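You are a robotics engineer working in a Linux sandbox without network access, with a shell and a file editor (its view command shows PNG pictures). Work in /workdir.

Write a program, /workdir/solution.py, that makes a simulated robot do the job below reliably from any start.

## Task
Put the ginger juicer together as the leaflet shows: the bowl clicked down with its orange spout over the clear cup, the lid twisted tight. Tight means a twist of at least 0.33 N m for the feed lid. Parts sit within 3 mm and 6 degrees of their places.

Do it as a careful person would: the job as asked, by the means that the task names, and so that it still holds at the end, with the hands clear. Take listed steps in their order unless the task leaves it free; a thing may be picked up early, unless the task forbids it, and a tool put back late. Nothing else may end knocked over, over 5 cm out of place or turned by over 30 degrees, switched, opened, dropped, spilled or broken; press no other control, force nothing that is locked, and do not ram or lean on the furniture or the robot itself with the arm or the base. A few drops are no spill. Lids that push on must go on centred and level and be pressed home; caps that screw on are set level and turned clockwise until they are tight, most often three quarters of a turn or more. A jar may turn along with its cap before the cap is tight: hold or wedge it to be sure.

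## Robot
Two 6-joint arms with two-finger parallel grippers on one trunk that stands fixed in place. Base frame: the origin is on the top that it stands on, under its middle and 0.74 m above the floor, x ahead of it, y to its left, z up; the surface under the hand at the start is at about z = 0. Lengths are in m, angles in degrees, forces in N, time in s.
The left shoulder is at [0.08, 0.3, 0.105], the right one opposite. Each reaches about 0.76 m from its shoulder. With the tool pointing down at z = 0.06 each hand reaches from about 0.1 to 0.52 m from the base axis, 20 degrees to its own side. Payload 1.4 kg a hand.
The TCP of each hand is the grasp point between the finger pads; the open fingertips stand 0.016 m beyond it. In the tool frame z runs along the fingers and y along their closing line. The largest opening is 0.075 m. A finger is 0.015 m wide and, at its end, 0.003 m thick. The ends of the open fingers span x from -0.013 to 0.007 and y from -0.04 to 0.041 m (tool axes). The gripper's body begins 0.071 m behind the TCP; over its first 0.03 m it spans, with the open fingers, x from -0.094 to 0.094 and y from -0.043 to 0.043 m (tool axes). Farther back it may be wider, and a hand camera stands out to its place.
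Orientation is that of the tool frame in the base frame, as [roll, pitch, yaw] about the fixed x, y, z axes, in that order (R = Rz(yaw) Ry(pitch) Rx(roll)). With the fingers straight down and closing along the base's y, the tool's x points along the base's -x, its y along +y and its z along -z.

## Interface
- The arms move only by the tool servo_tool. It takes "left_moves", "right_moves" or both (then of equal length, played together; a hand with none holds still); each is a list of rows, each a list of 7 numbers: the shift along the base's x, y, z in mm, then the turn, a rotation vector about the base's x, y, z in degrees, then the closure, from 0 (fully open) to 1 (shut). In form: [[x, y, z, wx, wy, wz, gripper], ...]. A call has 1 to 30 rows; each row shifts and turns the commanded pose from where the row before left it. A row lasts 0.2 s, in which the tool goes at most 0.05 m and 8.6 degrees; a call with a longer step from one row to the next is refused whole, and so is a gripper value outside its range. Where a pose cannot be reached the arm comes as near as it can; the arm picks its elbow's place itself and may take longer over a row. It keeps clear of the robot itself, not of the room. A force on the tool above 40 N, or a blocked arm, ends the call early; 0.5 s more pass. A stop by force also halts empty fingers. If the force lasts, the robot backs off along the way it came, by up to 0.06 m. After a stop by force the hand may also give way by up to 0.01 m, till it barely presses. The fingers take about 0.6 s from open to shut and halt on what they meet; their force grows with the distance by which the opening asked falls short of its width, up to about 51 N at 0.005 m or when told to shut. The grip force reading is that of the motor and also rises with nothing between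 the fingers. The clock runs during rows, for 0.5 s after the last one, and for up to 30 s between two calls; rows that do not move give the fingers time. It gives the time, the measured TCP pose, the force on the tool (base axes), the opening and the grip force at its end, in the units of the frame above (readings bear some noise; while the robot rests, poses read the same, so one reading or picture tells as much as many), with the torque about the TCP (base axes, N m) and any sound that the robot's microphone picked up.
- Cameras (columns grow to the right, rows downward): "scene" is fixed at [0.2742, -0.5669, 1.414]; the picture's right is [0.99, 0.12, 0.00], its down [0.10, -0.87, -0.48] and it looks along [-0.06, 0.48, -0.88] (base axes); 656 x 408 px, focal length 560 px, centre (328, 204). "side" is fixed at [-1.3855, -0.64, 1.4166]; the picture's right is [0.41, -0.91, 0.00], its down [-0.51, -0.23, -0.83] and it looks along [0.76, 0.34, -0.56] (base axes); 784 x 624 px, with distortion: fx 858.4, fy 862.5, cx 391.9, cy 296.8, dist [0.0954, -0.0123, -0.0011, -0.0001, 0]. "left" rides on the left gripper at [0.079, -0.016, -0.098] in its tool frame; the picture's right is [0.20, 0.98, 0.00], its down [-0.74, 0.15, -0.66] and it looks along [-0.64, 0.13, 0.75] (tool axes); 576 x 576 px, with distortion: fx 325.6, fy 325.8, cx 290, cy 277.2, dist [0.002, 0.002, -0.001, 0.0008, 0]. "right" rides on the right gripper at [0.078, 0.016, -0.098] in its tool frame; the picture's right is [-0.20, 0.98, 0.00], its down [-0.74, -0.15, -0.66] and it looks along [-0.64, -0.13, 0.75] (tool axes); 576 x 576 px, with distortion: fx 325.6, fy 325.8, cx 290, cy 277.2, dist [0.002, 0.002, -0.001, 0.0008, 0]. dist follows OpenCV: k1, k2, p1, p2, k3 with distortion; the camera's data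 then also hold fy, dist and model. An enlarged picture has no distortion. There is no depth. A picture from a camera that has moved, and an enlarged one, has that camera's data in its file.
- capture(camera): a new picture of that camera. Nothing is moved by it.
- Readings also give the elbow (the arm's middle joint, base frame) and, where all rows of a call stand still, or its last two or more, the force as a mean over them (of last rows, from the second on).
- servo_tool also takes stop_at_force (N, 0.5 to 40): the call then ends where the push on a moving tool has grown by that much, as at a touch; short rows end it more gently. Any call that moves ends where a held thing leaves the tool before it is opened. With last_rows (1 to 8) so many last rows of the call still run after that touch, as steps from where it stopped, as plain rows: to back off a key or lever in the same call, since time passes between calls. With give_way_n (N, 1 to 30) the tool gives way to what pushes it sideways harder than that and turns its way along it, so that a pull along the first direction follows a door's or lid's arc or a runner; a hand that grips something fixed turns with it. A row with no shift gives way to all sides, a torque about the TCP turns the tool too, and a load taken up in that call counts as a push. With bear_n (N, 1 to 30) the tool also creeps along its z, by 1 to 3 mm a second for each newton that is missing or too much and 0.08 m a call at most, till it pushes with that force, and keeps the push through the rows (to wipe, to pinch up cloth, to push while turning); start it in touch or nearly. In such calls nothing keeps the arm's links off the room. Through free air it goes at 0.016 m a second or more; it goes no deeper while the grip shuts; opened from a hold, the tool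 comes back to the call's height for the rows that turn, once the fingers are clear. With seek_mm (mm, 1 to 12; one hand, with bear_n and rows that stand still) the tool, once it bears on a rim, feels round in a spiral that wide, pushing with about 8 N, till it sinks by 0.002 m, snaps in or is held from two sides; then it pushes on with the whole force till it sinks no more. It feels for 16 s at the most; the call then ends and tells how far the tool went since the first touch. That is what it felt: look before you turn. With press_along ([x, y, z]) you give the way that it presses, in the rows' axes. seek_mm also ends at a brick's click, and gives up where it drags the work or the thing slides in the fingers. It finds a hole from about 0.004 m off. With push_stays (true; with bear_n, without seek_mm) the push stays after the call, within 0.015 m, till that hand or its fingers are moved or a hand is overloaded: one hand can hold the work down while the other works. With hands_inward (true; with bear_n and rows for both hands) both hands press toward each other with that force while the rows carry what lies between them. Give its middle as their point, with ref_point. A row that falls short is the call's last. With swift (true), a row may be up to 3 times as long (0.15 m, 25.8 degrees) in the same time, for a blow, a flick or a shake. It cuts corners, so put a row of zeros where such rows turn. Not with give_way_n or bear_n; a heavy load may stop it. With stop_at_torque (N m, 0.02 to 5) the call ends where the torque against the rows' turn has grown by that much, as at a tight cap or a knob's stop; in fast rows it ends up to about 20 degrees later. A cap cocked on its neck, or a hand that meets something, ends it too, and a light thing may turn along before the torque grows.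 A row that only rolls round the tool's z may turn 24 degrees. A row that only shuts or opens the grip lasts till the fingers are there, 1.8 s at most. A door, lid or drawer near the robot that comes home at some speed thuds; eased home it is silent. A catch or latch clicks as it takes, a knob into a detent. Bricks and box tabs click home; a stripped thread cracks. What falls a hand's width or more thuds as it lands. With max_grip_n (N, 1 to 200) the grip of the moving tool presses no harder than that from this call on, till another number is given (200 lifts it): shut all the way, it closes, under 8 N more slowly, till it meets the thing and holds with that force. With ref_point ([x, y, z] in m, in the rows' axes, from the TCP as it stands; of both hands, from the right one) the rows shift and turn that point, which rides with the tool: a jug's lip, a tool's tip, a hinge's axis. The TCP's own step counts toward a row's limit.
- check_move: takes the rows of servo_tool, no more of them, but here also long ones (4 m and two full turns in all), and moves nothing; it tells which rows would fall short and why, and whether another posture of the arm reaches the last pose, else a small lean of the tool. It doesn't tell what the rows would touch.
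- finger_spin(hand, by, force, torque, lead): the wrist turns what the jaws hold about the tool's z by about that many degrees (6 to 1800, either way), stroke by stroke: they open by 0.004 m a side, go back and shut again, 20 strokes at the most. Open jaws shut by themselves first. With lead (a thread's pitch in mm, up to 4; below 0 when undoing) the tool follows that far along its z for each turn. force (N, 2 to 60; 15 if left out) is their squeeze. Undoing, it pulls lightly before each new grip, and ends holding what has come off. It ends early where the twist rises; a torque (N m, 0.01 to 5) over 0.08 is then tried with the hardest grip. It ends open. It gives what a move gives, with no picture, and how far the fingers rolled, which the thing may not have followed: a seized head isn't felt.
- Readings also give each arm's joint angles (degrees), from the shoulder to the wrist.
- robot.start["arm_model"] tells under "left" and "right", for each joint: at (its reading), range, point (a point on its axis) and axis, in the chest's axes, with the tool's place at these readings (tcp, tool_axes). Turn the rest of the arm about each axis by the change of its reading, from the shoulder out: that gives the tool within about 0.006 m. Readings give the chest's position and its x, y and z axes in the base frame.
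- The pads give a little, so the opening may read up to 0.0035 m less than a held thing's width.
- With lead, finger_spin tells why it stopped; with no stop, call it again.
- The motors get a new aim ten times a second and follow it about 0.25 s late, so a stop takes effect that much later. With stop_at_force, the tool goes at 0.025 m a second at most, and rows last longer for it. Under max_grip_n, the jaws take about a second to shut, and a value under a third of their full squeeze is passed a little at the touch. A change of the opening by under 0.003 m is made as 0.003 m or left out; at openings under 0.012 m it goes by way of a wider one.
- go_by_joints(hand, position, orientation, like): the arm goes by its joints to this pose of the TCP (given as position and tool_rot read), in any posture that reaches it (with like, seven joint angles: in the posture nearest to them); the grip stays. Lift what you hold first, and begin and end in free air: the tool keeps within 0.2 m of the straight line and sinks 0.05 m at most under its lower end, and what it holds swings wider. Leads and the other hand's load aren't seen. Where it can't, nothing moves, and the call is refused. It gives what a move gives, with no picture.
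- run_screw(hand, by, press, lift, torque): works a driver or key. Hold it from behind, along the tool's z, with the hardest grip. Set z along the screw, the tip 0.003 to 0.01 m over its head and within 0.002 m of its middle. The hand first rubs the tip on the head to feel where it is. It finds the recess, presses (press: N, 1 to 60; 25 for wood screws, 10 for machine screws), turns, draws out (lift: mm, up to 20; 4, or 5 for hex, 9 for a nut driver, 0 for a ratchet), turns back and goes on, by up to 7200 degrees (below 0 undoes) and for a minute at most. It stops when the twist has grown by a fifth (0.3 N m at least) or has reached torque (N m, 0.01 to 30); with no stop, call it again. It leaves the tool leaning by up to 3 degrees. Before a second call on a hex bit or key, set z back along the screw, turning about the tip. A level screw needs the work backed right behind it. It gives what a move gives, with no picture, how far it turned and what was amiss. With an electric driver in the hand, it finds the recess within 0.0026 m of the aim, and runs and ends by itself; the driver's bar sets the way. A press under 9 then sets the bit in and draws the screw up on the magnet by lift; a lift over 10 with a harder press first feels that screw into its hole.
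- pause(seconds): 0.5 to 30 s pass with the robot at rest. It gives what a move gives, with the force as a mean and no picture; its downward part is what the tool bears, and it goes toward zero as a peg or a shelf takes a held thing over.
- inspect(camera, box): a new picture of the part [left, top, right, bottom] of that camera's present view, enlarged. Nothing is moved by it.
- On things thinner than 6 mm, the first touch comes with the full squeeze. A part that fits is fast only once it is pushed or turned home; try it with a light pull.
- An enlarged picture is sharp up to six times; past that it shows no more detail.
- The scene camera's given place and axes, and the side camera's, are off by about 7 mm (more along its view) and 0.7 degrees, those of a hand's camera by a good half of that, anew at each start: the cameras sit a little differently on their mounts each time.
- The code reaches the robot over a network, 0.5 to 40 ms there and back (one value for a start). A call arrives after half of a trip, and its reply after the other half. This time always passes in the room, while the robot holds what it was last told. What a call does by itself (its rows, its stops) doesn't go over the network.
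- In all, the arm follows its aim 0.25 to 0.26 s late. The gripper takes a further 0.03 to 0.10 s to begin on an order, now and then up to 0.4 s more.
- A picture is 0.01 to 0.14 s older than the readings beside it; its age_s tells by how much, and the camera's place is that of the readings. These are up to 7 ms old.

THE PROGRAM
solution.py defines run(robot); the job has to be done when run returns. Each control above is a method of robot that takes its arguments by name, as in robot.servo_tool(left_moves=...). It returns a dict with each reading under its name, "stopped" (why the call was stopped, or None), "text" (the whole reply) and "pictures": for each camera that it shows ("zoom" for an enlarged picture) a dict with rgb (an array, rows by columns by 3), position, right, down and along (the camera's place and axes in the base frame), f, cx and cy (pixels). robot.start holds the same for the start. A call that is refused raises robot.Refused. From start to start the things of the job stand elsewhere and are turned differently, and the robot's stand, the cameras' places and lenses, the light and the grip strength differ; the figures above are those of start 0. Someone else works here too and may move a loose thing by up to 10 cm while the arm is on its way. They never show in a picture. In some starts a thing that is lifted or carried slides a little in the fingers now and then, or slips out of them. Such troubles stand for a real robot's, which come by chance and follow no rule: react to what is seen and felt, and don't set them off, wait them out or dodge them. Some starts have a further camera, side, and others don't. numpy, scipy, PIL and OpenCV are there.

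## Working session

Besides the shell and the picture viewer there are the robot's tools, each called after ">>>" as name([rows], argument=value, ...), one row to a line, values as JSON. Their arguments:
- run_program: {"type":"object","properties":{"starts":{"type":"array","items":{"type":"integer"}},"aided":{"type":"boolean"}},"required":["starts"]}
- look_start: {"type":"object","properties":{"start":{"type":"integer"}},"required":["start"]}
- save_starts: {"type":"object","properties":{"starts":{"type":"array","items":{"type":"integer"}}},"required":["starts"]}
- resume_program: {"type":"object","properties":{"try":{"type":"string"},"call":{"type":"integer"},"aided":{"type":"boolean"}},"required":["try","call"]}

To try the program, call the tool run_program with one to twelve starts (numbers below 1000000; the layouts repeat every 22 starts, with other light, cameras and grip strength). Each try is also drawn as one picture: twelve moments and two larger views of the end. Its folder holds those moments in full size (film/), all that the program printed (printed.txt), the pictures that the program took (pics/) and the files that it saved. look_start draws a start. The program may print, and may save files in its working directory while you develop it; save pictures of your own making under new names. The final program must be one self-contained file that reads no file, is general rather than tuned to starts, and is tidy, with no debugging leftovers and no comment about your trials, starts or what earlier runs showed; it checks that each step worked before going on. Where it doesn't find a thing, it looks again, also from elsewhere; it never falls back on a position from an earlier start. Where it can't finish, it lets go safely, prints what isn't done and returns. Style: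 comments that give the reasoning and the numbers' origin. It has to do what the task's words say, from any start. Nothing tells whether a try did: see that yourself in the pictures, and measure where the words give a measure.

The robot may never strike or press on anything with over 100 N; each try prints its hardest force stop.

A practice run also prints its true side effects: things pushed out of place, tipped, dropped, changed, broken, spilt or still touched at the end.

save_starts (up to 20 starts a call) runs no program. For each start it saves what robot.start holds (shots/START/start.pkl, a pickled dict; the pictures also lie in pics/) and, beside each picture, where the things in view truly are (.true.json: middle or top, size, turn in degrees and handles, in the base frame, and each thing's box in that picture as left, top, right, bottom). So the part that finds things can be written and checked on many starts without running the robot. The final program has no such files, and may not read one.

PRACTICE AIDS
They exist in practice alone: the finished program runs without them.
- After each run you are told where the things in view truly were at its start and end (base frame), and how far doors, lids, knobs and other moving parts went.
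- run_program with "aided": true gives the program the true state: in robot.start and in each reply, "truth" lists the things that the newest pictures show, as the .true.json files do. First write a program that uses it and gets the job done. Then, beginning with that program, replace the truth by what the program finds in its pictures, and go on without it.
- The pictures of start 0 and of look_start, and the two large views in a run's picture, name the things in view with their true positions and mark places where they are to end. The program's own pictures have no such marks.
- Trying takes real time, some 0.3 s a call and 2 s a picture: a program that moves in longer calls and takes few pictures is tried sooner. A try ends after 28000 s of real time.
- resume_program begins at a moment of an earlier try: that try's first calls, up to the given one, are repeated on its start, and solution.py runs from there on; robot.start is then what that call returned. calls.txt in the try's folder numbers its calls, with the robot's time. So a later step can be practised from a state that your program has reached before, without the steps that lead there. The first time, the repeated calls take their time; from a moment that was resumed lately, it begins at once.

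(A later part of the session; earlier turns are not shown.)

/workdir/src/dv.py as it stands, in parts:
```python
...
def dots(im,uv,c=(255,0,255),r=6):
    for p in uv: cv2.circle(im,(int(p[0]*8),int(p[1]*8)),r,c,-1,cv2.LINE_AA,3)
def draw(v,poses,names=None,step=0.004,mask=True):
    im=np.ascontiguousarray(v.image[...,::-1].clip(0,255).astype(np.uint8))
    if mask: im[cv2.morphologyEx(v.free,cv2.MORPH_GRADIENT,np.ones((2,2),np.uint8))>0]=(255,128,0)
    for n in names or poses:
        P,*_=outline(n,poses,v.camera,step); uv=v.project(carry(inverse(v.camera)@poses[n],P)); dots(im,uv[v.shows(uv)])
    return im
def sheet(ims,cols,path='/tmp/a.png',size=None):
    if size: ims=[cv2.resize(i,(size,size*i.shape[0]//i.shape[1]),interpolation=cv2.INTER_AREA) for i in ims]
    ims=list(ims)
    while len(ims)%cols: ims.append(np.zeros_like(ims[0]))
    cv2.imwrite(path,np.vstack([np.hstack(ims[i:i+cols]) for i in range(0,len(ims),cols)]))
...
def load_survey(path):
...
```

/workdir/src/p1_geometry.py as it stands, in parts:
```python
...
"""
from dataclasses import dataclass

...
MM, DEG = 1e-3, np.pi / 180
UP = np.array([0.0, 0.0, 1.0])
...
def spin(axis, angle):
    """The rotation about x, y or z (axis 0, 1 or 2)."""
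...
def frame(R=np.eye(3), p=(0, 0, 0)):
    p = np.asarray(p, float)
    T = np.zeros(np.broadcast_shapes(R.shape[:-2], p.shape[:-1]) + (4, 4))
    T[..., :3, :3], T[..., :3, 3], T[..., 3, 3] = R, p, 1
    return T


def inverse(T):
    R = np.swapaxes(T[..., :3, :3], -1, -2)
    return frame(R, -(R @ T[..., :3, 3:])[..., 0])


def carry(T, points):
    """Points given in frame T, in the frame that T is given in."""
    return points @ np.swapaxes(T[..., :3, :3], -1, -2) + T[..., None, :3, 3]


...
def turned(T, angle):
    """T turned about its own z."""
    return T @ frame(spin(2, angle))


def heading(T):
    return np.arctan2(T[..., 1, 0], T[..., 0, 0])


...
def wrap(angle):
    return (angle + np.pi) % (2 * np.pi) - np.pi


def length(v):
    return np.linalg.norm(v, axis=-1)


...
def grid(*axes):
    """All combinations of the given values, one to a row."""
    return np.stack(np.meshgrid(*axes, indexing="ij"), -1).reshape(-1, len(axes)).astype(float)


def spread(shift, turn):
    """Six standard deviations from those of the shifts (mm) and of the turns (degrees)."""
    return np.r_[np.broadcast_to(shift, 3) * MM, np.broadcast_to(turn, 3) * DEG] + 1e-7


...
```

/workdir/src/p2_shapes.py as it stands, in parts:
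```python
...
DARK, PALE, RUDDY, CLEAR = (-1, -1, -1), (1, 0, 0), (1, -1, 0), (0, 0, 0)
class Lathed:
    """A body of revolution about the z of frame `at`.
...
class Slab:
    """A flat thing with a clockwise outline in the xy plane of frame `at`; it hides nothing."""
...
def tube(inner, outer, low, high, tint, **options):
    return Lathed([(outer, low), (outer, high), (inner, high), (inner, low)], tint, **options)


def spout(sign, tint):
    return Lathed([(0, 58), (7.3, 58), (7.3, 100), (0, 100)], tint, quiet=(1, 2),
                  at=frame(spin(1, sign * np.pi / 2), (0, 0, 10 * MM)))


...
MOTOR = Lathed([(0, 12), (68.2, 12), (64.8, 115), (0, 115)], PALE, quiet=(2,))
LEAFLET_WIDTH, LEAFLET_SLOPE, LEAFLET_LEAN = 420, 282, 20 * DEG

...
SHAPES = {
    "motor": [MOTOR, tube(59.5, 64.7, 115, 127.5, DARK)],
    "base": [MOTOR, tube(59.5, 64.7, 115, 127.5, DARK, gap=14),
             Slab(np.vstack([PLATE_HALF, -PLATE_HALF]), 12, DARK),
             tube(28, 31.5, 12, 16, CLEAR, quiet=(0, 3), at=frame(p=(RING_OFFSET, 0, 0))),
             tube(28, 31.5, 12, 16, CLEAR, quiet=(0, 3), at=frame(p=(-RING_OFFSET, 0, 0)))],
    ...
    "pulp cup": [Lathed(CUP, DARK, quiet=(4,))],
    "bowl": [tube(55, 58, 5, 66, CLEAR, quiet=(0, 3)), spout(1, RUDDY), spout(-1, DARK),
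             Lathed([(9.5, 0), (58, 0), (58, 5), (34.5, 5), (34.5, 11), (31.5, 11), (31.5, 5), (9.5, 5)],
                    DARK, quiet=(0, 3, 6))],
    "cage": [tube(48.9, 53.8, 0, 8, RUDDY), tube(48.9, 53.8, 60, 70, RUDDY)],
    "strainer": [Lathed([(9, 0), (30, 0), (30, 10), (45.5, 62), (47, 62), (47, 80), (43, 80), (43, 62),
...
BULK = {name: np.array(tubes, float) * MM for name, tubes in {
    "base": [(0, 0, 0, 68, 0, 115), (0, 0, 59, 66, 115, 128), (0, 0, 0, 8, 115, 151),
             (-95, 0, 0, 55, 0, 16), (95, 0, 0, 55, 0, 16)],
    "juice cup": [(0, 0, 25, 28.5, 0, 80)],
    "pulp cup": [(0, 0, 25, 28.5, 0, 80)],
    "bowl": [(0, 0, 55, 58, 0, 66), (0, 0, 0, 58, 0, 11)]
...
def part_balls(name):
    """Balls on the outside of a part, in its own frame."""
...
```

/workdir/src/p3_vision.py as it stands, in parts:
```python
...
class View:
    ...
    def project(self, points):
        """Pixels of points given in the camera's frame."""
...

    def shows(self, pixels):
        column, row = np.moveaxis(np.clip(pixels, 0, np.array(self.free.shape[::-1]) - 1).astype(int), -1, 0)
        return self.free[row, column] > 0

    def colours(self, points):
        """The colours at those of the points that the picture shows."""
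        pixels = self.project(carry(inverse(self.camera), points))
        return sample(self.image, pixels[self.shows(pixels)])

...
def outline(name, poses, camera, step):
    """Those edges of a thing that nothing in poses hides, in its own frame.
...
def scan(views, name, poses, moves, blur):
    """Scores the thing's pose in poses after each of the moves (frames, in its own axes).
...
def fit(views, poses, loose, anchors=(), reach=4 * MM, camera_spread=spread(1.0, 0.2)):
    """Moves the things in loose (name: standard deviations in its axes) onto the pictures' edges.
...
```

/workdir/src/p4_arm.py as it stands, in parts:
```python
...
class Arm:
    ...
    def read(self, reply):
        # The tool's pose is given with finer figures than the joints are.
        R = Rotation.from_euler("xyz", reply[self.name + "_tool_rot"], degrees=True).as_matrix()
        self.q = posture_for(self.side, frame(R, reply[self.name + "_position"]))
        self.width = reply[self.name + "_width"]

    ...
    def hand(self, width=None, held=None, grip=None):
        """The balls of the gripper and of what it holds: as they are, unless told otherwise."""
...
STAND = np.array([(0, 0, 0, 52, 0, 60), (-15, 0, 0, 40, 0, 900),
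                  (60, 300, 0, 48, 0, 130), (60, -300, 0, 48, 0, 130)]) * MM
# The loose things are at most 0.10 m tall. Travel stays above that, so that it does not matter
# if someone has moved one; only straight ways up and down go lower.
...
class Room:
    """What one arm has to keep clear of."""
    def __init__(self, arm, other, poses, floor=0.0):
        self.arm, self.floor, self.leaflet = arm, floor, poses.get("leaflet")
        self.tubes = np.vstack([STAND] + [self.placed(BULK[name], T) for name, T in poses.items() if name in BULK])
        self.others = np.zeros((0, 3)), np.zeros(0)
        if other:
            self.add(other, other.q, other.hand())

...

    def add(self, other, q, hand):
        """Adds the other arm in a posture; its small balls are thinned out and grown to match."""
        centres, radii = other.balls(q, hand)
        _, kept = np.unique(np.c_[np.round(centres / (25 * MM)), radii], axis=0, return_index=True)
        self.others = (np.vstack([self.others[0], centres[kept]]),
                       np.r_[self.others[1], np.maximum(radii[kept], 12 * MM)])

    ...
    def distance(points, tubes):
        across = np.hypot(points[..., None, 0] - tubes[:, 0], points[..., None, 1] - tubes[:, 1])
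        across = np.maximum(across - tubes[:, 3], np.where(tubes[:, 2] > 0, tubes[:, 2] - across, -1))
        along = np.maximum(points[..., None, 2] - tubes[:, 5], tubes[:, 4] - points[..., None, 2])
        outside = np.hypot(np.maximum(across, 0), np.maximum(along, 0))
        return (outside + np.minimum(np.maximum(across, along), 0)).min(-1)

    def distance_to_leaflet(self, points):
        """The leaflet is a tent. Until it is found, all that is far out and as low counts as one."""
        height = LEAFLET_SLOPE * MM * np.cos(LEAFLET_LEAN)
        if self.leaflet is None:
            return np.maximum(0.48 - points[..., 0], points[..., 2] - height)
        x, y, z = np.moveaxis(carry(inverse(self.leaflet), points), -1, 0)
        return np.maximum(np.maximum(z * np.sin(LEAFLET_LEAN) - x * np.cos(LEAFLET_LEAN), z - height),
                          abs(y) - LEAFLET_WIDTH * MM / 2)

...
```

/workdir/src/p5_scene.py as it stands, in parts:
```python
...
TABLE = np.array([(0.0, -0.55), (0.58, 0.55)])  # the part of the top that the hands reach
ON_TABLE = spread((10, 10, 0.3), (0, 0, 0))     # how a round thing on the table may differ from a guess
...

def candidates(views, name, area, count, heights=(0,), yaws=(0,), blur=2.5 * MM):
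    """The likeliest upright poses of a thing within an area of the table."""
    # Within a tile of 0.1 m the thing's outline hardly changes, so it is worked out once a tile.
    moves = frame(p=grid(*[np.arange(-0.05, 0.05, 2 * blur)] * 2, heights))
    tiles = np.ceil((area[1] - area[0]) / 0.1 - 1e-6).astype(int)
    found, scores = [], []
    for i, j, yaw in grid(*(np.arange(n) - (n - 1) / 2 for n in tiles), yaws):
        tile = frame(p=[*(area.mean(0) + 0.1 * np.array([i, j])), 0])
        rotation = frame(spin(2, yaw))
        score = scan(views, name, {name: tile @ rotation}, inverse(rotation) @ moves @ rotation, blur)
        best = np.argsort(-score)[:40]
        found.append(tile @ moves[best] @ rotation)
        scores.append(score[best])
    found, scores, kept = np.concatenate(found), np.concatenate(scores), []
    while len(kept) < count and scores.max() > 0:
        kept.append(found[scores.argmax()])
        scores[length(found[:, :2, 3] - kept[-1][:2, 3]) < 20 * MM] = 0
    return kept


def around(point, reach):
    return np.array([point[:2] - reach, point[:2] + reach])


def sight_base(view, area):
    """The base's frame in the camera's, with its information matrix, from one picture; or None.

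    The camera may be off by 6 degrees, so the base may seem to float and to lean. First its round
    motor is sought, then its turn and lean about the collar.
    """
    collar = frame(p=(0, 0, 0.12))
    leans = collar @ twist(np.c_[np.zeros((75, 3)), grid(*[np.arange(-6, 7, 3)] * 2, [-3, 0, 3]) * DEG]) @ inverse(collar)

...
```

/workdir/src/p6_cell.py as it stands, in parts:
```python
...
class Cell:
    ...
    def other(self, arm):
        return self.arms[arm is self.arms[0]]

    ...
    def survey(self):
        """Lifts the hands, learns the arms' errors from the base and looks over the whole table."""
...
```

View /workdir/start0/pics/000_side.png

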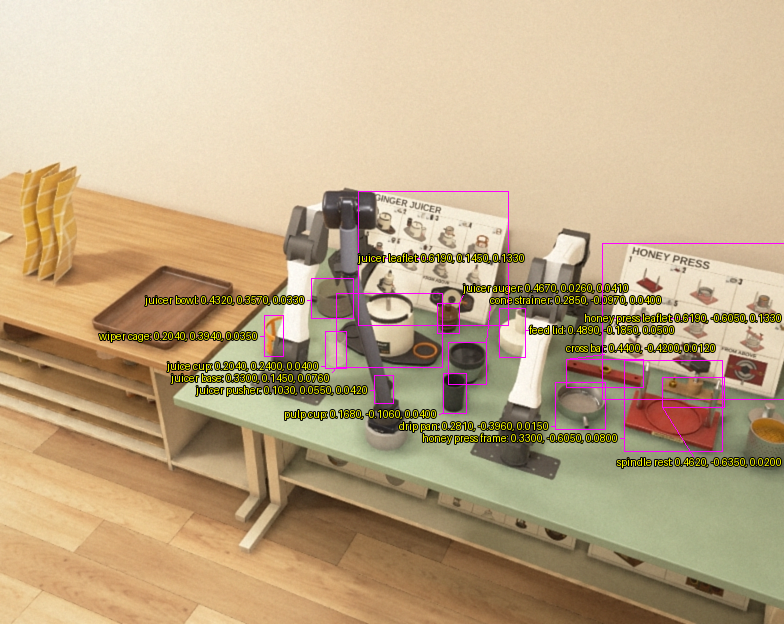

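```bash
cd /workdir/src; python3 - <<'E'
s=open('p2_shapes.py').read()
old=s[s.index('    "bowl": [tube(55'):s.index('    "cage": [tube')]
s=s.replace(old,'''    "round of the bowl": BOWL,
    "bowl": BOWL + [spout(1, RUDDY), spout(-1, DARK)],
''')
s=s.replace('''LEAFLET_WIDTH, LEAFLET_SLOPE''','''BOWL = [tube(55, 58, 5, 66, CLEAR, quiet=(0, 3)),
        Lathed([(9.5, 0), (58, 0), (58, 5), (34.5, 5), (34.5, 11), (31.5, 11), (31.5, 5), (9.5, 5)],
               DARK, quiet=(0, 3, 6))]
LEAFLET_WIDTH, LEAFLET_SLOPE''',1)
open('p2_shapes.py','w').write(s)

s=open('p3_vision.py').read()
s=s.replace('''    def shows(self, pixels):''','''    def leaving_out(self, poses):
        """The same picture with these things blanked out, so that their edges mislead no search."""
        view = copy(self)
        view.free = self.free.copy()
        for name in poses.keys() & BULK.keys():
            points = carry(inverse(self.camera) @ poses[name], part_balls(name)[:, :3])
            if (points[:, 2] > 20 * MM).all():
                cv2.fillConvexPoly(view.free, cv2.convexHull(self.project(points).astype(np.int32)), 0)
        return view

    def shows(self, pixels):''')
open('p3_vision.py','w').write(s)
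s=open('p1_geometry.py').read()
s=s.replace("from dataclasses","from copy import copy\nfrom dataclasses")
open('p1_geometry.py','w').write(s)

s=open('p5_scene.py').read()
old=s[s.index('def candidates('):s.index('def around(')]
new='''def candidates(views, name, area, count, heights=(0,), yaws=(0,), blur=3 * MM, free=None):
    """The likeliest upright poses of a thing within an area of the table; free tells possible places."""
    # Within a tile of 0.1 m the thing's outline hardly changes, so it is worked out once a tile.
    moves = frame(p=grid(*[np.arange(-0.05, 0.05, 1.6 * blur)] * 2, heights))
    tiles = np.ceil((area[1] - area[0]) / 0.1 - 1e-6).astype(int)
    found, scores = [], []
    for i, j, yaw in grid(*(np.arange(n) - (n - 1) / 2 for n in tiles), yaws):
        tile = frame(p=[*(area.mean(0) + 0.1 * np.array([i, j])), 0])
        rotation = frame(spin(2, yaw))
        score = scan(views, name, {name: tile @ rotation}, inverse(rotation) @ moves @ rotation, blur)
        if free:
            score *= free((tile @ moves)[:, :3, 3])
        best = np.argsort(-score)[:60]
        found.append(tile @ moves[best] @ rotation)
        scores.append(score[best])
    found, scores, kept = np.concatenate(found), np.concatenate(scores), []
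    while len(kept) < count and scores.max() > 0:
        kept.append(found[scores.argmax()])
        scores[length(found[:, :2, 3] - kept[-1][:2, 3]) < 20 * MM] = 0
    return kept


'''
s=s.replace(old,new)
s=s.replace('''def sight_base(''','''def facing_orange(views, pose, spots):
    """The pose or its half turn, whichever puts the spots (own frame) on orange; and how clear that is."""
    shares = []
    for T in (pose, turned(pose, np.pi)):
        red, _, blue = np.vstack([view.colours(carry(T, spots)) for view in views]).T
        shares.append(np.mean(red > 1.6 * blue + 20) if len(red) else 0.0)
    return turned(pose, np.pi * np.argmax(shares)), abs(shares[0] - shares[1])


def find(views, name, known, area=TABLE):
    """Seeks a thing that stands upright in the area, clear of the known ones; its pose or None."""
    shape = "round of the bowl" if name == "bowl" else name
    blanked = [view.leaving_out(known) for view in views]
    if name == "leaflet":
        found, loose = candidates(blanked, name, area, 4, yaws=np.arange(-8, 9, 2) * DEG), spread((15, 15, 1), (0, 0, 3))
    else:
        taken = Room.bulk_of(known)
        found, loose = candidates(blanked, shape, area, 6, free=lambda places: Room.distance(
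            places + 10 * MM * UP, taken * [1, 1, 0, 1, 1, 1]) > BULK[name][:, 3].max() - 12 * MM), ON_TABLE
    fits = [fit(views, {**known, shape: pose}, {shape: loose}, camera_spread=spread(1.5, 0.3)) for pose in found]
    print(name, [(round(result.support[shape], 2), round(result.seen[shape], 1)) for result in fits])
    # True things reach a support of 0.38 or more and false ones 0.28, if they are seen well.
    fits = [result for result in fits if result.support[shape] > 0.33 and result.seen[shape] > 1.3]
    if not fits:
        return None
    pose = max(fits, key=lambda result: result.support[shape] * min(result.seen[shape], 3)).poses[shape]
    if name == "bowl":
        turns = frame(spin(2, np.arange(0, 180, 2) * DEG))
        pose = pose @ turns[scan(blanked, "spouts", {"spouts": pose}, turns, 2 * MM).argmax()]
        pose, contrast = facing_orange(views, pose, grid(np.arange(66, 96, 4), [0], [10]) * MM)
        print('contrast', contrast)
        if contrast < 0.2:
            return None
    return pose


def sight_base(''')
open('p5_scene.py','w').write(s)
s=open('p2_shapes.py').read()
s=s.replace('''    "bowl": BOWL + [spout(1, RUDDY), spout(-1, DARK)],''','''    "spouts": SPOUTS,
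    "bowl": BOWL + SPOUTS,''')
s=s.replace('''LEAFLET_WIDTH, LEAFLET_SLOPE''','''SPOUTS = [spout(1, RUDDY), spout(-1, DARK)]
LEAFLET_WIDTH, LEAFLET_SLOPE''',1)
open('p2_shapes.py','w').write(s)

s=open('p4_arm.py').read()
old=s[s.index('        self.tubes = np.vstack([STAND]'):s.index('    def add(self, other')]
new='''        self.tubes = self.bulk_of(poses)
        self.others = np.zeros((0, 3)), np.zeros(0)
        if other:
            self.add(other, other.q, other.hand())

    @staticmethod
    def bulk_of(poses):
        groups = [(BULK[name], T) for name, T in poses.items() if name in BULK]
        if "base" in poses:
            groups.append((NEIGHBOURS, poses["base"]))
        return np.vstack([STAND] + [np.c_[carry(T, tubes[:, :3] * [1, 1, 0])[:, :2], tubes[:, 2:4], tubes[:, 4:] + T[2, 3]]
                                    for tubes, T in groups])

'''
s=s.replace(old,new)
s=s.replace('''# The loose things are''','''# What stands over 0.6 m from the base is not surveyed; a press of 0.16 m may be among it.
NEIGHBOURS = np.array([(0, 0, 600, 2000, 0, 170)]) * MM
# The loose things are''')
s=s.replace('''        return np.maximum(np.maximum(z * np.sin(LEAFLET_LEAN) - x * np.cos(LEAFLET_LEAN), z - height),
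                          abs(y) - LEAFLET_WIDTH * MM / 2)''','''        beside = np.minimum(abs(y) - LEAFLET_WIDTH * MM / 2, 0.47 - abs(y))  # the next one in the row may follow
        return np.maximum(np.maximum(z * np.sin(LEAFLET_LEAN) - x * np.cos(LEAFLET_LEAN), z - height), beside)''')
open('p4_arm.py','w').write(s)
s=open('p5_scene.py').read()
s=s.replace("taken = Room.bulk_of(known)\n","taken = Room.bulk_of(known)\n        taken[:, 2] *= taken[:, 2] > 0.1  # nothing stands within a hollow thing\n").replace("taken * [1, 1, 0, 1, 1, 1]","taken")
open('p5_scene.py','w').write(s)
E
cat > t8.py <<'E'
from dv import *
for path in sys.argv[1:]:
    cell,TR=load_survey(path); views=cell.views; print(path)
    TR['leaflet']=frame(p=TR['leaflet'][:3,3]-[.0965,0,0])@frame(spin(2,heading(TR['leaflet'])+np.pi/2))
    a=np.linspace(0,2*np.pi,16)
    b,c=facing_orange(views,cell.poses['base'],np.c_[108+30*np.cos(a),30*np.sin(a),16+0*a]*MM); print('base',heading(b)/DEG,c)
    known={'base':b}
    for name in ['lid','cage','strainer','pulp cup','bowl','pusher','auger','juice cup','leaflet']:
        t=time.time(); p=find(views,name,known,TABLE if name!='leaflet' else np.array([[.44,-.25],[.63,.35]]))
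        if p is None: print('      NOT FOUND'); continue
        known[name]=p; print('     ',((p-TR[name])[:3,3]/MM).round(1),round(wrap(heading(p)-heading(TR[name]))/DEG,1) if name in('bowl','leaflet') else '',round(time.time()-t,1),flush=True)
E
./build.sh; (python3 t8.py ../runs/012_start23/survey.pkl ../runs/012_start29/survey.pkl ../runs/009_start0/survey.pkl > /tmp/o1 2>&1 & python3 t8.py ../runs/012_start35/survey.pkl ../runs/012_start39/survey.pkl ../runs/009_start5/survey.pkl> /tmp/o2 2>&1; wait); cat /tmp/o1 /tmp/o2 | sed 's/np.float64//g; s/[()]//g' | awk '{printf "%s", $0; if ($0 ~ /^    / || $0 ~ /^\.\./ || $0 ~ /^base/) print ""}'
```

```text
../runs/012_start23/survey.pkl
base -89.48752937888743 0.5333333333333333
lid [0.72, 5.8, 0.19, 7.5, 0.55, 5.7, 0.66, 5.8, 0.12, 9.0, 0.1, 7.6]      [-0.2 -0.3  0. ]  12.6
cage [0.58, 7.9, 0.16, 9.5, 0.14, 7.7, 0.19, 4.9, 0.15, 9.4, 0.08, 5.1]      [-1.2  1.4  0.2]  19.4
strainer [0.65, 5.0, 0.11, 4.4, 0.09, 4.6, 0.13, 4.1, 0.06, 6.1, 0.11, 4.9]      [-0.9 -2.  -0.1]  10.9
pulp cup [0.58, 4.9, 0.15, 6.8, 0.05, 0.3, 0.13, 2.9, 0.15, 5.3, 0.05, 3.0]      [-1.  -0.5 -0.2]  7.1
bowl [0.44, 9.5, 0.13, 4.5, 0.08, 5.1, 0.1, 6.5, 0.14, 4.5, 0.16, 4.7]contrast 1.0      [ 0.5  3.  -0.1] 0.5 16.6
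pusher [0.67, 6.0, 0.07, 11.2, 0.05, 0.6, 0.26, 0.2, 0.07, 12.9, 0.13, 7.5]      [-1.3 -0.3 -0. ]  9.4
auger [0.5, 7.7, 0.17, 4.5, 0.14, 2.1, 0.08, 0.2, 0.22, 3.2, 0.17, 3.6]      [ 0.1 -0.8 -0. ]  6.6
juice cup [0.47, 6.9, 0.11, 7.3, 0.19, 4.5, 0.19, 3.6, 0.11, 5.7, 0.17, 8.6]      [-0.7  0.6 -0.1]  9.6
leaflet [0.41, 6.3, 0.23, 6.1, 0.21, 6.1, 0.36, 6.4]      [13.   0.  -0.8] 0.3 18.1
../runs/012_start29/survey.pkl
base -92.09252024892668 0.679144385026738
lid [0.68, 5.1, 0.09, 5.3, 0.53, 5.1, 0.56, 5.1, 0.18, 6.0, 0.07, 4.9]      [-0.6 -1.5  0.1]  11.2
cage [0.65, 6.6, 0.16, 8.4, 0.1, 5.7, 0.08, 5.8, 0.09, 5.7, 0.11, 5.3]      [-0.4 -0.4  0.1]  14.5
strainer [0.49, 3.3, 0.14, 5.7, 0.16, 7.9, 0.1, 5.1, 0.11, 7.0, 0.04, 5.4]      [-1.5 -1.5  0. ]  11.6
pulp cup [0.57, 5.3, 0.11, 7.8, 0.06, 7.6, 0.15, 8.4, 0.04, 4.5, 0.16, 10.4]      [-0.3 -3.7 -0.2]  6.3
bowl [0.44, 8.5, 0.12, 5.4, 0.13, 5.6, 0.09, 5.9, 0.1, 6.0, 0.11, 5.8]contrast 0.6447368421052632      [-0.   4.  -0.1] 5.1 15.6
pusher [0.52, 7.7, 0.07, 11.2, 0.13, 0.4, 0.07, 12.5, 0.14, 0.3, 0.04, 8.0]      [ 1.1  1.  -0.1]  9.4
auger [0.46, 9.7, 0.13, 5.7, 0.13, 5.4, 0.1, 5.2, 0.15, 5.2, 0.1, 6.0]      [ 1.8  0.3 -0.1]  8.3
juice cup [0.4, 8.2, 0.21, 1.2, 0.14, 7.7, 0.17, 9.3, 0.12, 4.9, 0.12, 7.2]      [-1.1  1.4  0. ]  9.1
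leaflet [0.37, 5.3, 0.24, 5.2, 0.23, 5.1, 0.39, 5.4]      [  8.6 -10.7  -0.7] 0.2 17.3
../runs/009_start0/survey.pkl
base -90.98176751928514 0.7044025157232704
lid [0.77, 4.6, 0.17, 8.1, 0.69, 4.7, 0.43, 4.5, 0.16, 8.3, 0.08, 4.8]      [ 0.3 -0.7  0.1]  12.0
cage [0.49, 8.7, 0.16, 9.6, 0.22, 8.9, 0.21, 8.8, 0.13, 5.1, 0.15, 8.6]      [-1.5 -0.6  0. ]  17.1
strainer [0.6, 5.1, 0.14, 9.7, 0.14, 9.4, 0.09, 6.4, 0.08, 7.5, 0.12, 4.8]      [-0.7 -2.4 -0.1]  11.9
pulp cup [0.59, 3.9, 0.14, 0.5, 0.08, 7.7, 0.11, 7.3, 0.15, 9.8, 0.2, 6.5]      [-1.3 -2.2 -0.1]  8.5
bowl [0.42, 9.9, 0.13, 7.8, 0.12, 8.2, 0.1, 8.1, 0.12, 5.1, 0.13, 7.5]contrast 0.4431818181818182      [ 0.5  0.  -0.1] 5.0 17.2
pusher [0.57, 7.2, 0.09, 12.5, 0.09, 0.3, 0.13, 7.2, 0.05, 0.2, 0.29, 0.7]      [-1.5 -0.5 -0.1]  8.3
auger [0.43, 7.2, 0.12, 4.9, 0.07, 11.0, 0.16, 7.3, 0.15, 3.4, 0.16, 6.2]      [ 0.7  0.3 -0. ]  8.0
juice cup [0.32, 7.3, 0.18, 7.3, 0.14, 11.3, 0.13, 8.1, 0.14, 4.6, 0.15, 7.6]      NOT FOUND
leaflet [0.35, 5.0, 0.42, 5.1, 0.22, 5.1, 0.22, 5.0]      [ 7.4  0.8 -0.7] -0.1 17.3
../runs/012_start35/survey.pkl
base -89.56691819141676 0.5944444444444444
lid [0.68, 4.8, 0.15, 5.4, 0.63, 4.8, 0.68, 4.8, 0.11, 7.9, 0.03, 3.8]      [-2.3 -0.5  0.1]  11.9
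cage [0.6, 5.9, 0.12, 3.6, 0.13, 8.6, 0.06, 6.1, 0.13, 5.8, 0.06, 5.7]      [0.  0.3 0. ]  18.6
strainer [0.61, 3.7, 0.28, 3.8, 0.07, 3.9, 0.14, 8.0, 0.08, 3.4, 0.03, 2.3]      [-3.  -1.9 -0.1]  10.8
pulp cup [0.59, 2.0, 0.11, 6.2, 0.18, 0.8, 0.21, 2.2, 0.07, 8.4, 0.05, 2.8]      [-1.4  0.2 -0.1]  6.8
bowl [0.44, 8.6, 0.09, 4.0, 0.08, 6.2, 0.1, 4.5, 0.06, 6.0, 0.08, 3.9]contrast 0.8571428571428571      [ 0.7  2.2 -0. ] 1.6 15.4
pusher [0.54, 11.9, 0.19, 9.6, 0.06, 12.4, 0.17, 0.8, 0.09, 3.0, 0.09, 8.1]      [-0.7 -0.  -0.1]  9.3
auger [0.44, 9.3, 0.14, 3.0, 0.22, 2.7, 0.18, 2.4, 0.17, 2.8, 0.19, 2.7]      [-0.2 -0.7 -0. ]  6.8
juice cup [0.5, 6.1, 0.23, 7.9, 0.5, 2.4, 0.2, 2.8, 0.14, 13.1, 0.11, 5.0]      [-0.7  0.4  0.1]  8.3
leaflet [0.41, 6.1, 0.24, 6.0, 0.39, 6.2, 0.28, 6.1]      [13.5  1.5 -1.9] 0.1 18.7
../runs/012_start39/survey.pkl
base -90.3636935719827 0.738562091503268
lid [0.68, 4.0, 0.52, 4.0, 0.1, 4.5, 0.07, 4.5, 0.39, 4.1, 0.15, 3.9]      [-1.7 -1.4  0.1]  11.4
cage [0.4, 8.6, 0.12, 4.7, 0.17, 11.0, 0.2, 8.7, 0.1, 4.5, 0.18, 8.4]      [-1.4 -1.5  0.2]  13.2
strainer [0.59, 3.3, 0.14, 4.5, 0.16, 11.0, 0.06, 9.2, 0.09, 4.7, 0.14, 7.2]      [ 0.  -1.2  0. ]  10.9
pulp cup [0.59, 4.5, 0.24, 7.5, 0.12, 6.6, 0.1, 10.5, 0.06, 3.0, 0.12, 5.9]      [-1.  -1.8 -0.2]  7.0
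bowl [0.4, 11.0, 0.15, 4.6, 0.1, 9.6, 0.12, 4.4, 0.12, 4.9, 0.11, 10.6]contrast 0.84      [-0.5  1.6  0. ] -1.6 15.1
pusher [0.57, 6.6, 0.07, 13.0, 0.08, 12.2, 0.11, 6.7, 0.09, 3.9, 0.11, 7.7]      [ 1.6  1.4 -0.2]  10.5
auger [0.45, 6.3, 0.12, 4.1, 0.12, 4.6, 0.07, 6.6, 0.16, 4.3, 0.11, 3.4]      [ 0.3 -0.6 -0. ]  7.8
juice cup [0.2, 6.3, 0.18, 6.3, 0.18, 7.4, 0.31, 10.6, 0.18, 7.9, 0.18, 7.2]      NOT FOUND
leaflet [0.36, 4.3, 0.2, 4.3, 0.22, 4.3, 0.35, 4.3]      [10.3 -0.5 -1.1] 0.5 17.0
../runs/009_start5/survey.pkl
base -91.62358221903693 0.5024390243902439
lid [0.63, 8.0, 0.17, 6.6, 0.1, 9.4, 0.11, 6.4, 0.36, 8.0, 0.04, 6.0]      [-2.1 -2.   0.1]  14.2
cage [0.56, 7.0, 0.15, 9.9, 0.12, 6.6, 0.07, 5.7, 0.06, 5.6, 0.11, 6.9]      [-2.3 -1.4  0.3]  19.4
strainer [0.59, 5.2, 0.26, 5.2, 0.09, 9.9, 0.12, 4.6, 0.05, 6.4, 0.09, 5.3]      [-3.7 -3.8 -0. ]  13.5
pulp cup [0.5, 5.4, 0.13, 8.4, 0.25, 0.7, 0.11, 10.1, 0.16, 0.6, 0.1, 9.4]      [-2.4 -2.  -0. ]  8.5
bowl [0.38, 9.9, 0.08, 5.8, 0.08, 5.7, 0.08, 5.5, 0.07, 5.7, 0.07, 5.8]contrast 0.4838709677419355      [-0.2  0.9 -0. ] -5.4 19.3
pusher [0.47, 7.4, 0.28, 0.6, 0.07, 11.5, 0.3, 0.5, 0.08, 9.5, 0.17, 0.4]      [-1.6  0.4 -0.1]  8.4
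auger [0.43, 8.5, 0.21, 0.3, 0.15, 4.5, 0.11, 8.5, 0.08, 5.2, 0.04, 6.3]      [ 0.3  0.5 -0.1]  8.7
juice cup [0.17, 9.6, 0.47, 8.3, 0.16, 2.2, 0.12, 5.8, 0.16, 7.5, 0.16, 0.9]      [-1.6 -0.2 -0. ]  10.1
leaflet [0.46, 5.8, 0.23, 5.8, 0.45, 5.8, 0.41, 6.1]      [9.6 3.3 0.6] 0.2 16.7
```

```bash
cd /workdir/src; cat > t9.py <<'E'
from dv import *
def crops(views,poses,name,R,n=12,size=320,over=True):
    out=[]
    for v in views:
        c=carry(inverse(v.camera)@poses[name],np.array([[0,0,.035]]))[0]; uv=v.project(c)
        if c[2]<.05 or not v.shows(uv): continue
        h=v.focal[0]*R/c[2]; M=np.array([[size/2/h,0,size/2-uv[0]*size/2/h],[0,size/2/h,size/2-uv[1]*size/2/h]])
        im=cv2.warpAffine(v.image[...,::-1].clip(0,255).astype(np.uint8),M,(size,size),flags=cv2.INTER_CUBIC)
        if over:
            P,*_=outline(name,poses,v.camera,.008); p=v.project(carry(inverse(v.camera)@poses[name],P)); p=p[v.shows(p)]; dots(im,p@M[:,:2].T+M[:,2],r=8)
        out.append((c[2],im))
    return [i for _,i in sorted(out,key=lambda t:t[0])[:n]]
if __name__=='__main__':
    cell,TR=load_survey('../runs/012_start39/survey.pkl')
    a=crops(cell.views,TR,'juice cup',.08,8)
    cell,TR=load_survey('../runs/012_start29/survey.pkl')
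    sheet(a+crops(cell.views,TR,'bowl',.12,8),4)
E
python3 t9.py
```

```text
(no output)
```

View /tmp/a.png

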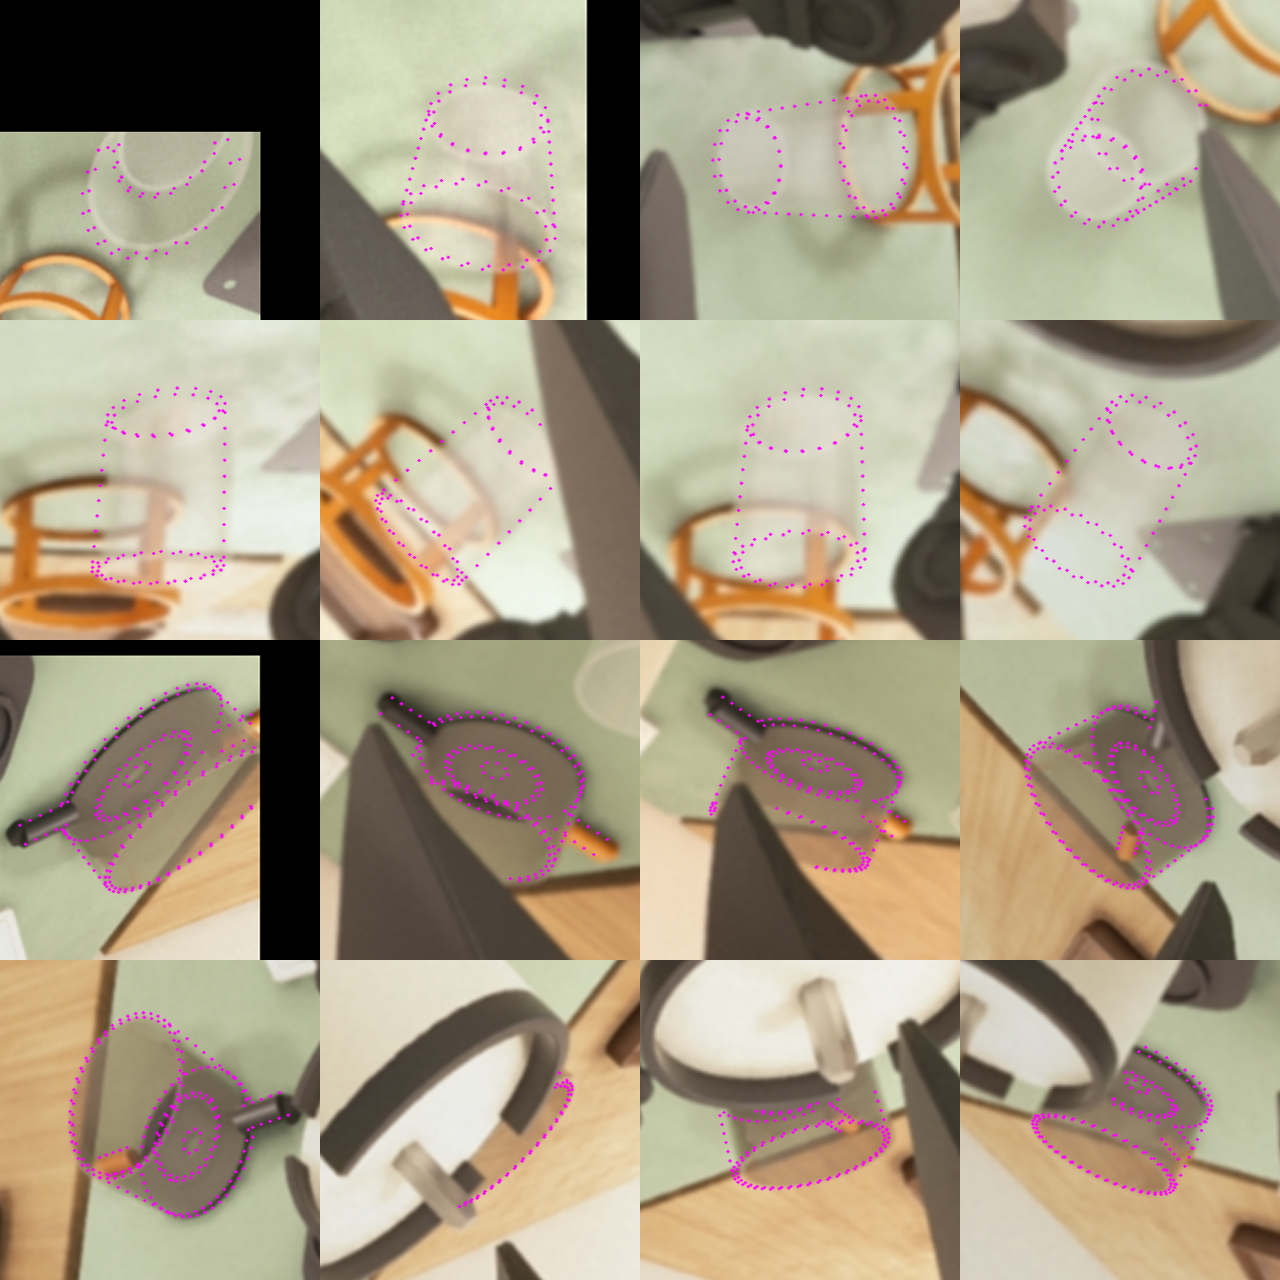

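```bash
cd /workdir/src; cat > t10.py <<'E'
from dv import *
import solution as S
def run(path):
    cell,TR=load_survey(path); views=cell.views
    if path.endswith('009_start0/survey.pkl'): TR['juice cup'][:2,3]=[.135,.187]
    known={n:T for n,T in TR.items() if n not in('juice cup','leaflet')}
    n='juice cup'; tp=TR[n][:2,3]
    taken=Room.bulk_of(known); taken[:,2]*=taken[:,2]>.1
    free=lambda P:Room.distance(P+.01*UP,taken)>.018
    for label,vs in (('blank',[v.leaving_out(known) for v in views]),('plain',views),('base',[v.leaving_out({'base':known['base']}) for v in views])):
        C=candidates(vs,n,TABLE,10,free=free); d=[length(c[:2,3]-tp) for c in C]
        print(path[8:19],label,'rank',[k for k in range(10) if d[k]<.015],end=' ')
    r=fit(views,{**known,n:TR[n]},{n:ON_TABLE},camera_spread=spread(1.5,.3)); print('true',round(r.support[n],2),round(r.seen[n],1),flush=True)
for p in sys.argv[1:]: run(p)
E
A="../runs/012_start23/survey.pkl ../runs/012_start29/survey.pkl ../runs/009_start0/survey.pkl"; B="../runs/012_start35/survey.pkl ../runs/012_start39/survey.pkl ../runs/009_start5/survey.pkl"
(python3 t10.py $A > /tmp/o1 2>&1 & python3 t10.py $B > /tmp/o2 2>&1; wait); cat /tmp/o1 /tmp/o2
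cat > t11.py <<'E'
from dv import *
cell,TR=load_survey('../runs/012_start23/survey.pkl')
TR['leaflet']=frame(p=TR['leaflet'][:3,3]-[.0965,0,0])@frame(spin(2,heading(TR['leaflet'])+np.pi/2))
P={'leaflet':TR['leaflet'],'base':TR['base']}
ims=[(len(outline('leaflet',P,v.camera,.01)[0]) and v.shows(v.project(carry(inverse(v.camera)@P['leaflet'],outline('leaflet',P,v.camera,.01)[0]))).sum(),draw(v,P,['leaflet'],.008,False)) for v in cell.views]
sheet([i for _,i in sorted(ims,key=lambda t:-t[0])[:6]],3,size=480)
E
python3 t11.py
```

```text
012_start23 blank rank [0] 012_start23 plain rank [0] 012_start23 base rank [0] true 0.47 6.9
012_start29 blank rank [0] 012_start29 plain rank [0] 012_start29 base rank [0] true 0.41 8.2
009_start0/ blank rank [0] 009_start0/ plain rank [0] 009_start0/ base rank [0] true 0.34 7.4
012_start35 blank rank [0] 012_start35 plain rank [0] 012_start35 base rank [0] true 0.51 6.0
012_start39 blank rank [1] 012_start39 plain rank [0] 012_start39 base rank [0] true 0.32 10.6
009_start5/ blank rank [0] 009_start5/ plain rank [0] 009_start5/ base rank [0] true 0.48 8.3
```

View /tmp/a.png

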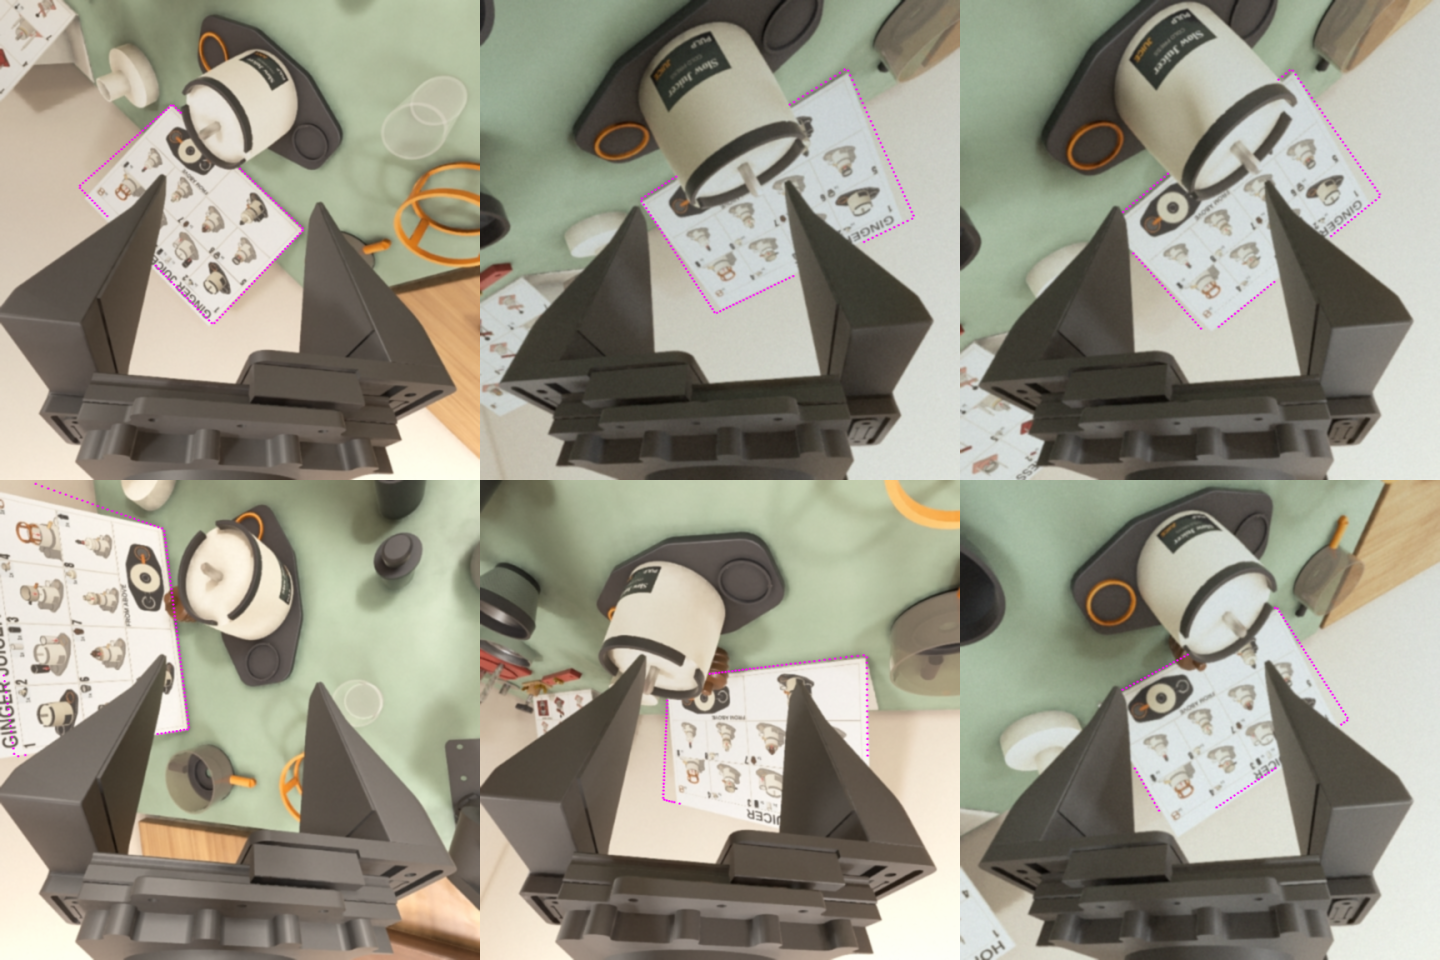

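```bash
cd /workdir/src; cat > t11.py <<'E'
from dv import *
from scipy.optimize import minimize
D=[]
for p in ('012_start23','012_start39','009_start5'):
    cell,TR=load_survey(f'../runs/{p}/survey.pkl'); D.append((cell.views,TR))
def setup(x):
    w,s,l,dx=x
    SHAPES['leaflet']=[Slab(grid([0,s],[-w/2,w/2])[[0,1,3,2]],.7,PALE,at=frame(spin(1,l*DEG-np.pi/2)))]
    return [(v,{'leaflet':frame(p=TR['leaflet'][:3,3]-[dx*MM,0,0])@frame(spin(2,heading(TR['leaflet'])+np.pi/2)),'base':TR['base']}) for v,TR in D]
def score(x,blur): return np.mean([scan(v,'leaflet',P,np.eye(4)[None],blur)[0] for v,P in setup(x)])
x=np.array([420,282,20,96.5])
for blur in (4e-3,2e-3):
    r=minimize(lambda x:-score(x,blur),x,method='Nelder-Mead',options=dict(initial_simplex=np.vstack([x,x-np.diag([10,6,2,6])]),maxfev=90)); x=r.x; print(x,r.fun,score([420,282,20,96.5],blur))
for v,P in setup(x):
    r=fit(v,P,{'leaflet':spread((15,15,1),(0,0,3))},camera_spread=spread(1.5,.3)); print(r.support,(r.poses['leaflet']-P['leaflet'])[:3,3])
E
time python3 t11.py
```

```text
[424.029 303.324  28.786  91.818] -0.4483164071230241 0.29870359221157355
[425.013 302.389  28.326  92.099] -0.5512948153894005 0.32335515728658504
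{'leaflet': np.float64(0.6618871594643314)} [ 0.003 -0.001  0.001]
{'leaflet': np.float64(0.5716794824154702)} [ 0.002 -0.     0.001]
{'leaflet': np.float64(0.6846877916636113)} [0.003 0.001 0.001]
real	0m15.967s
user	0m16.917s
sys	0m0.280s
```

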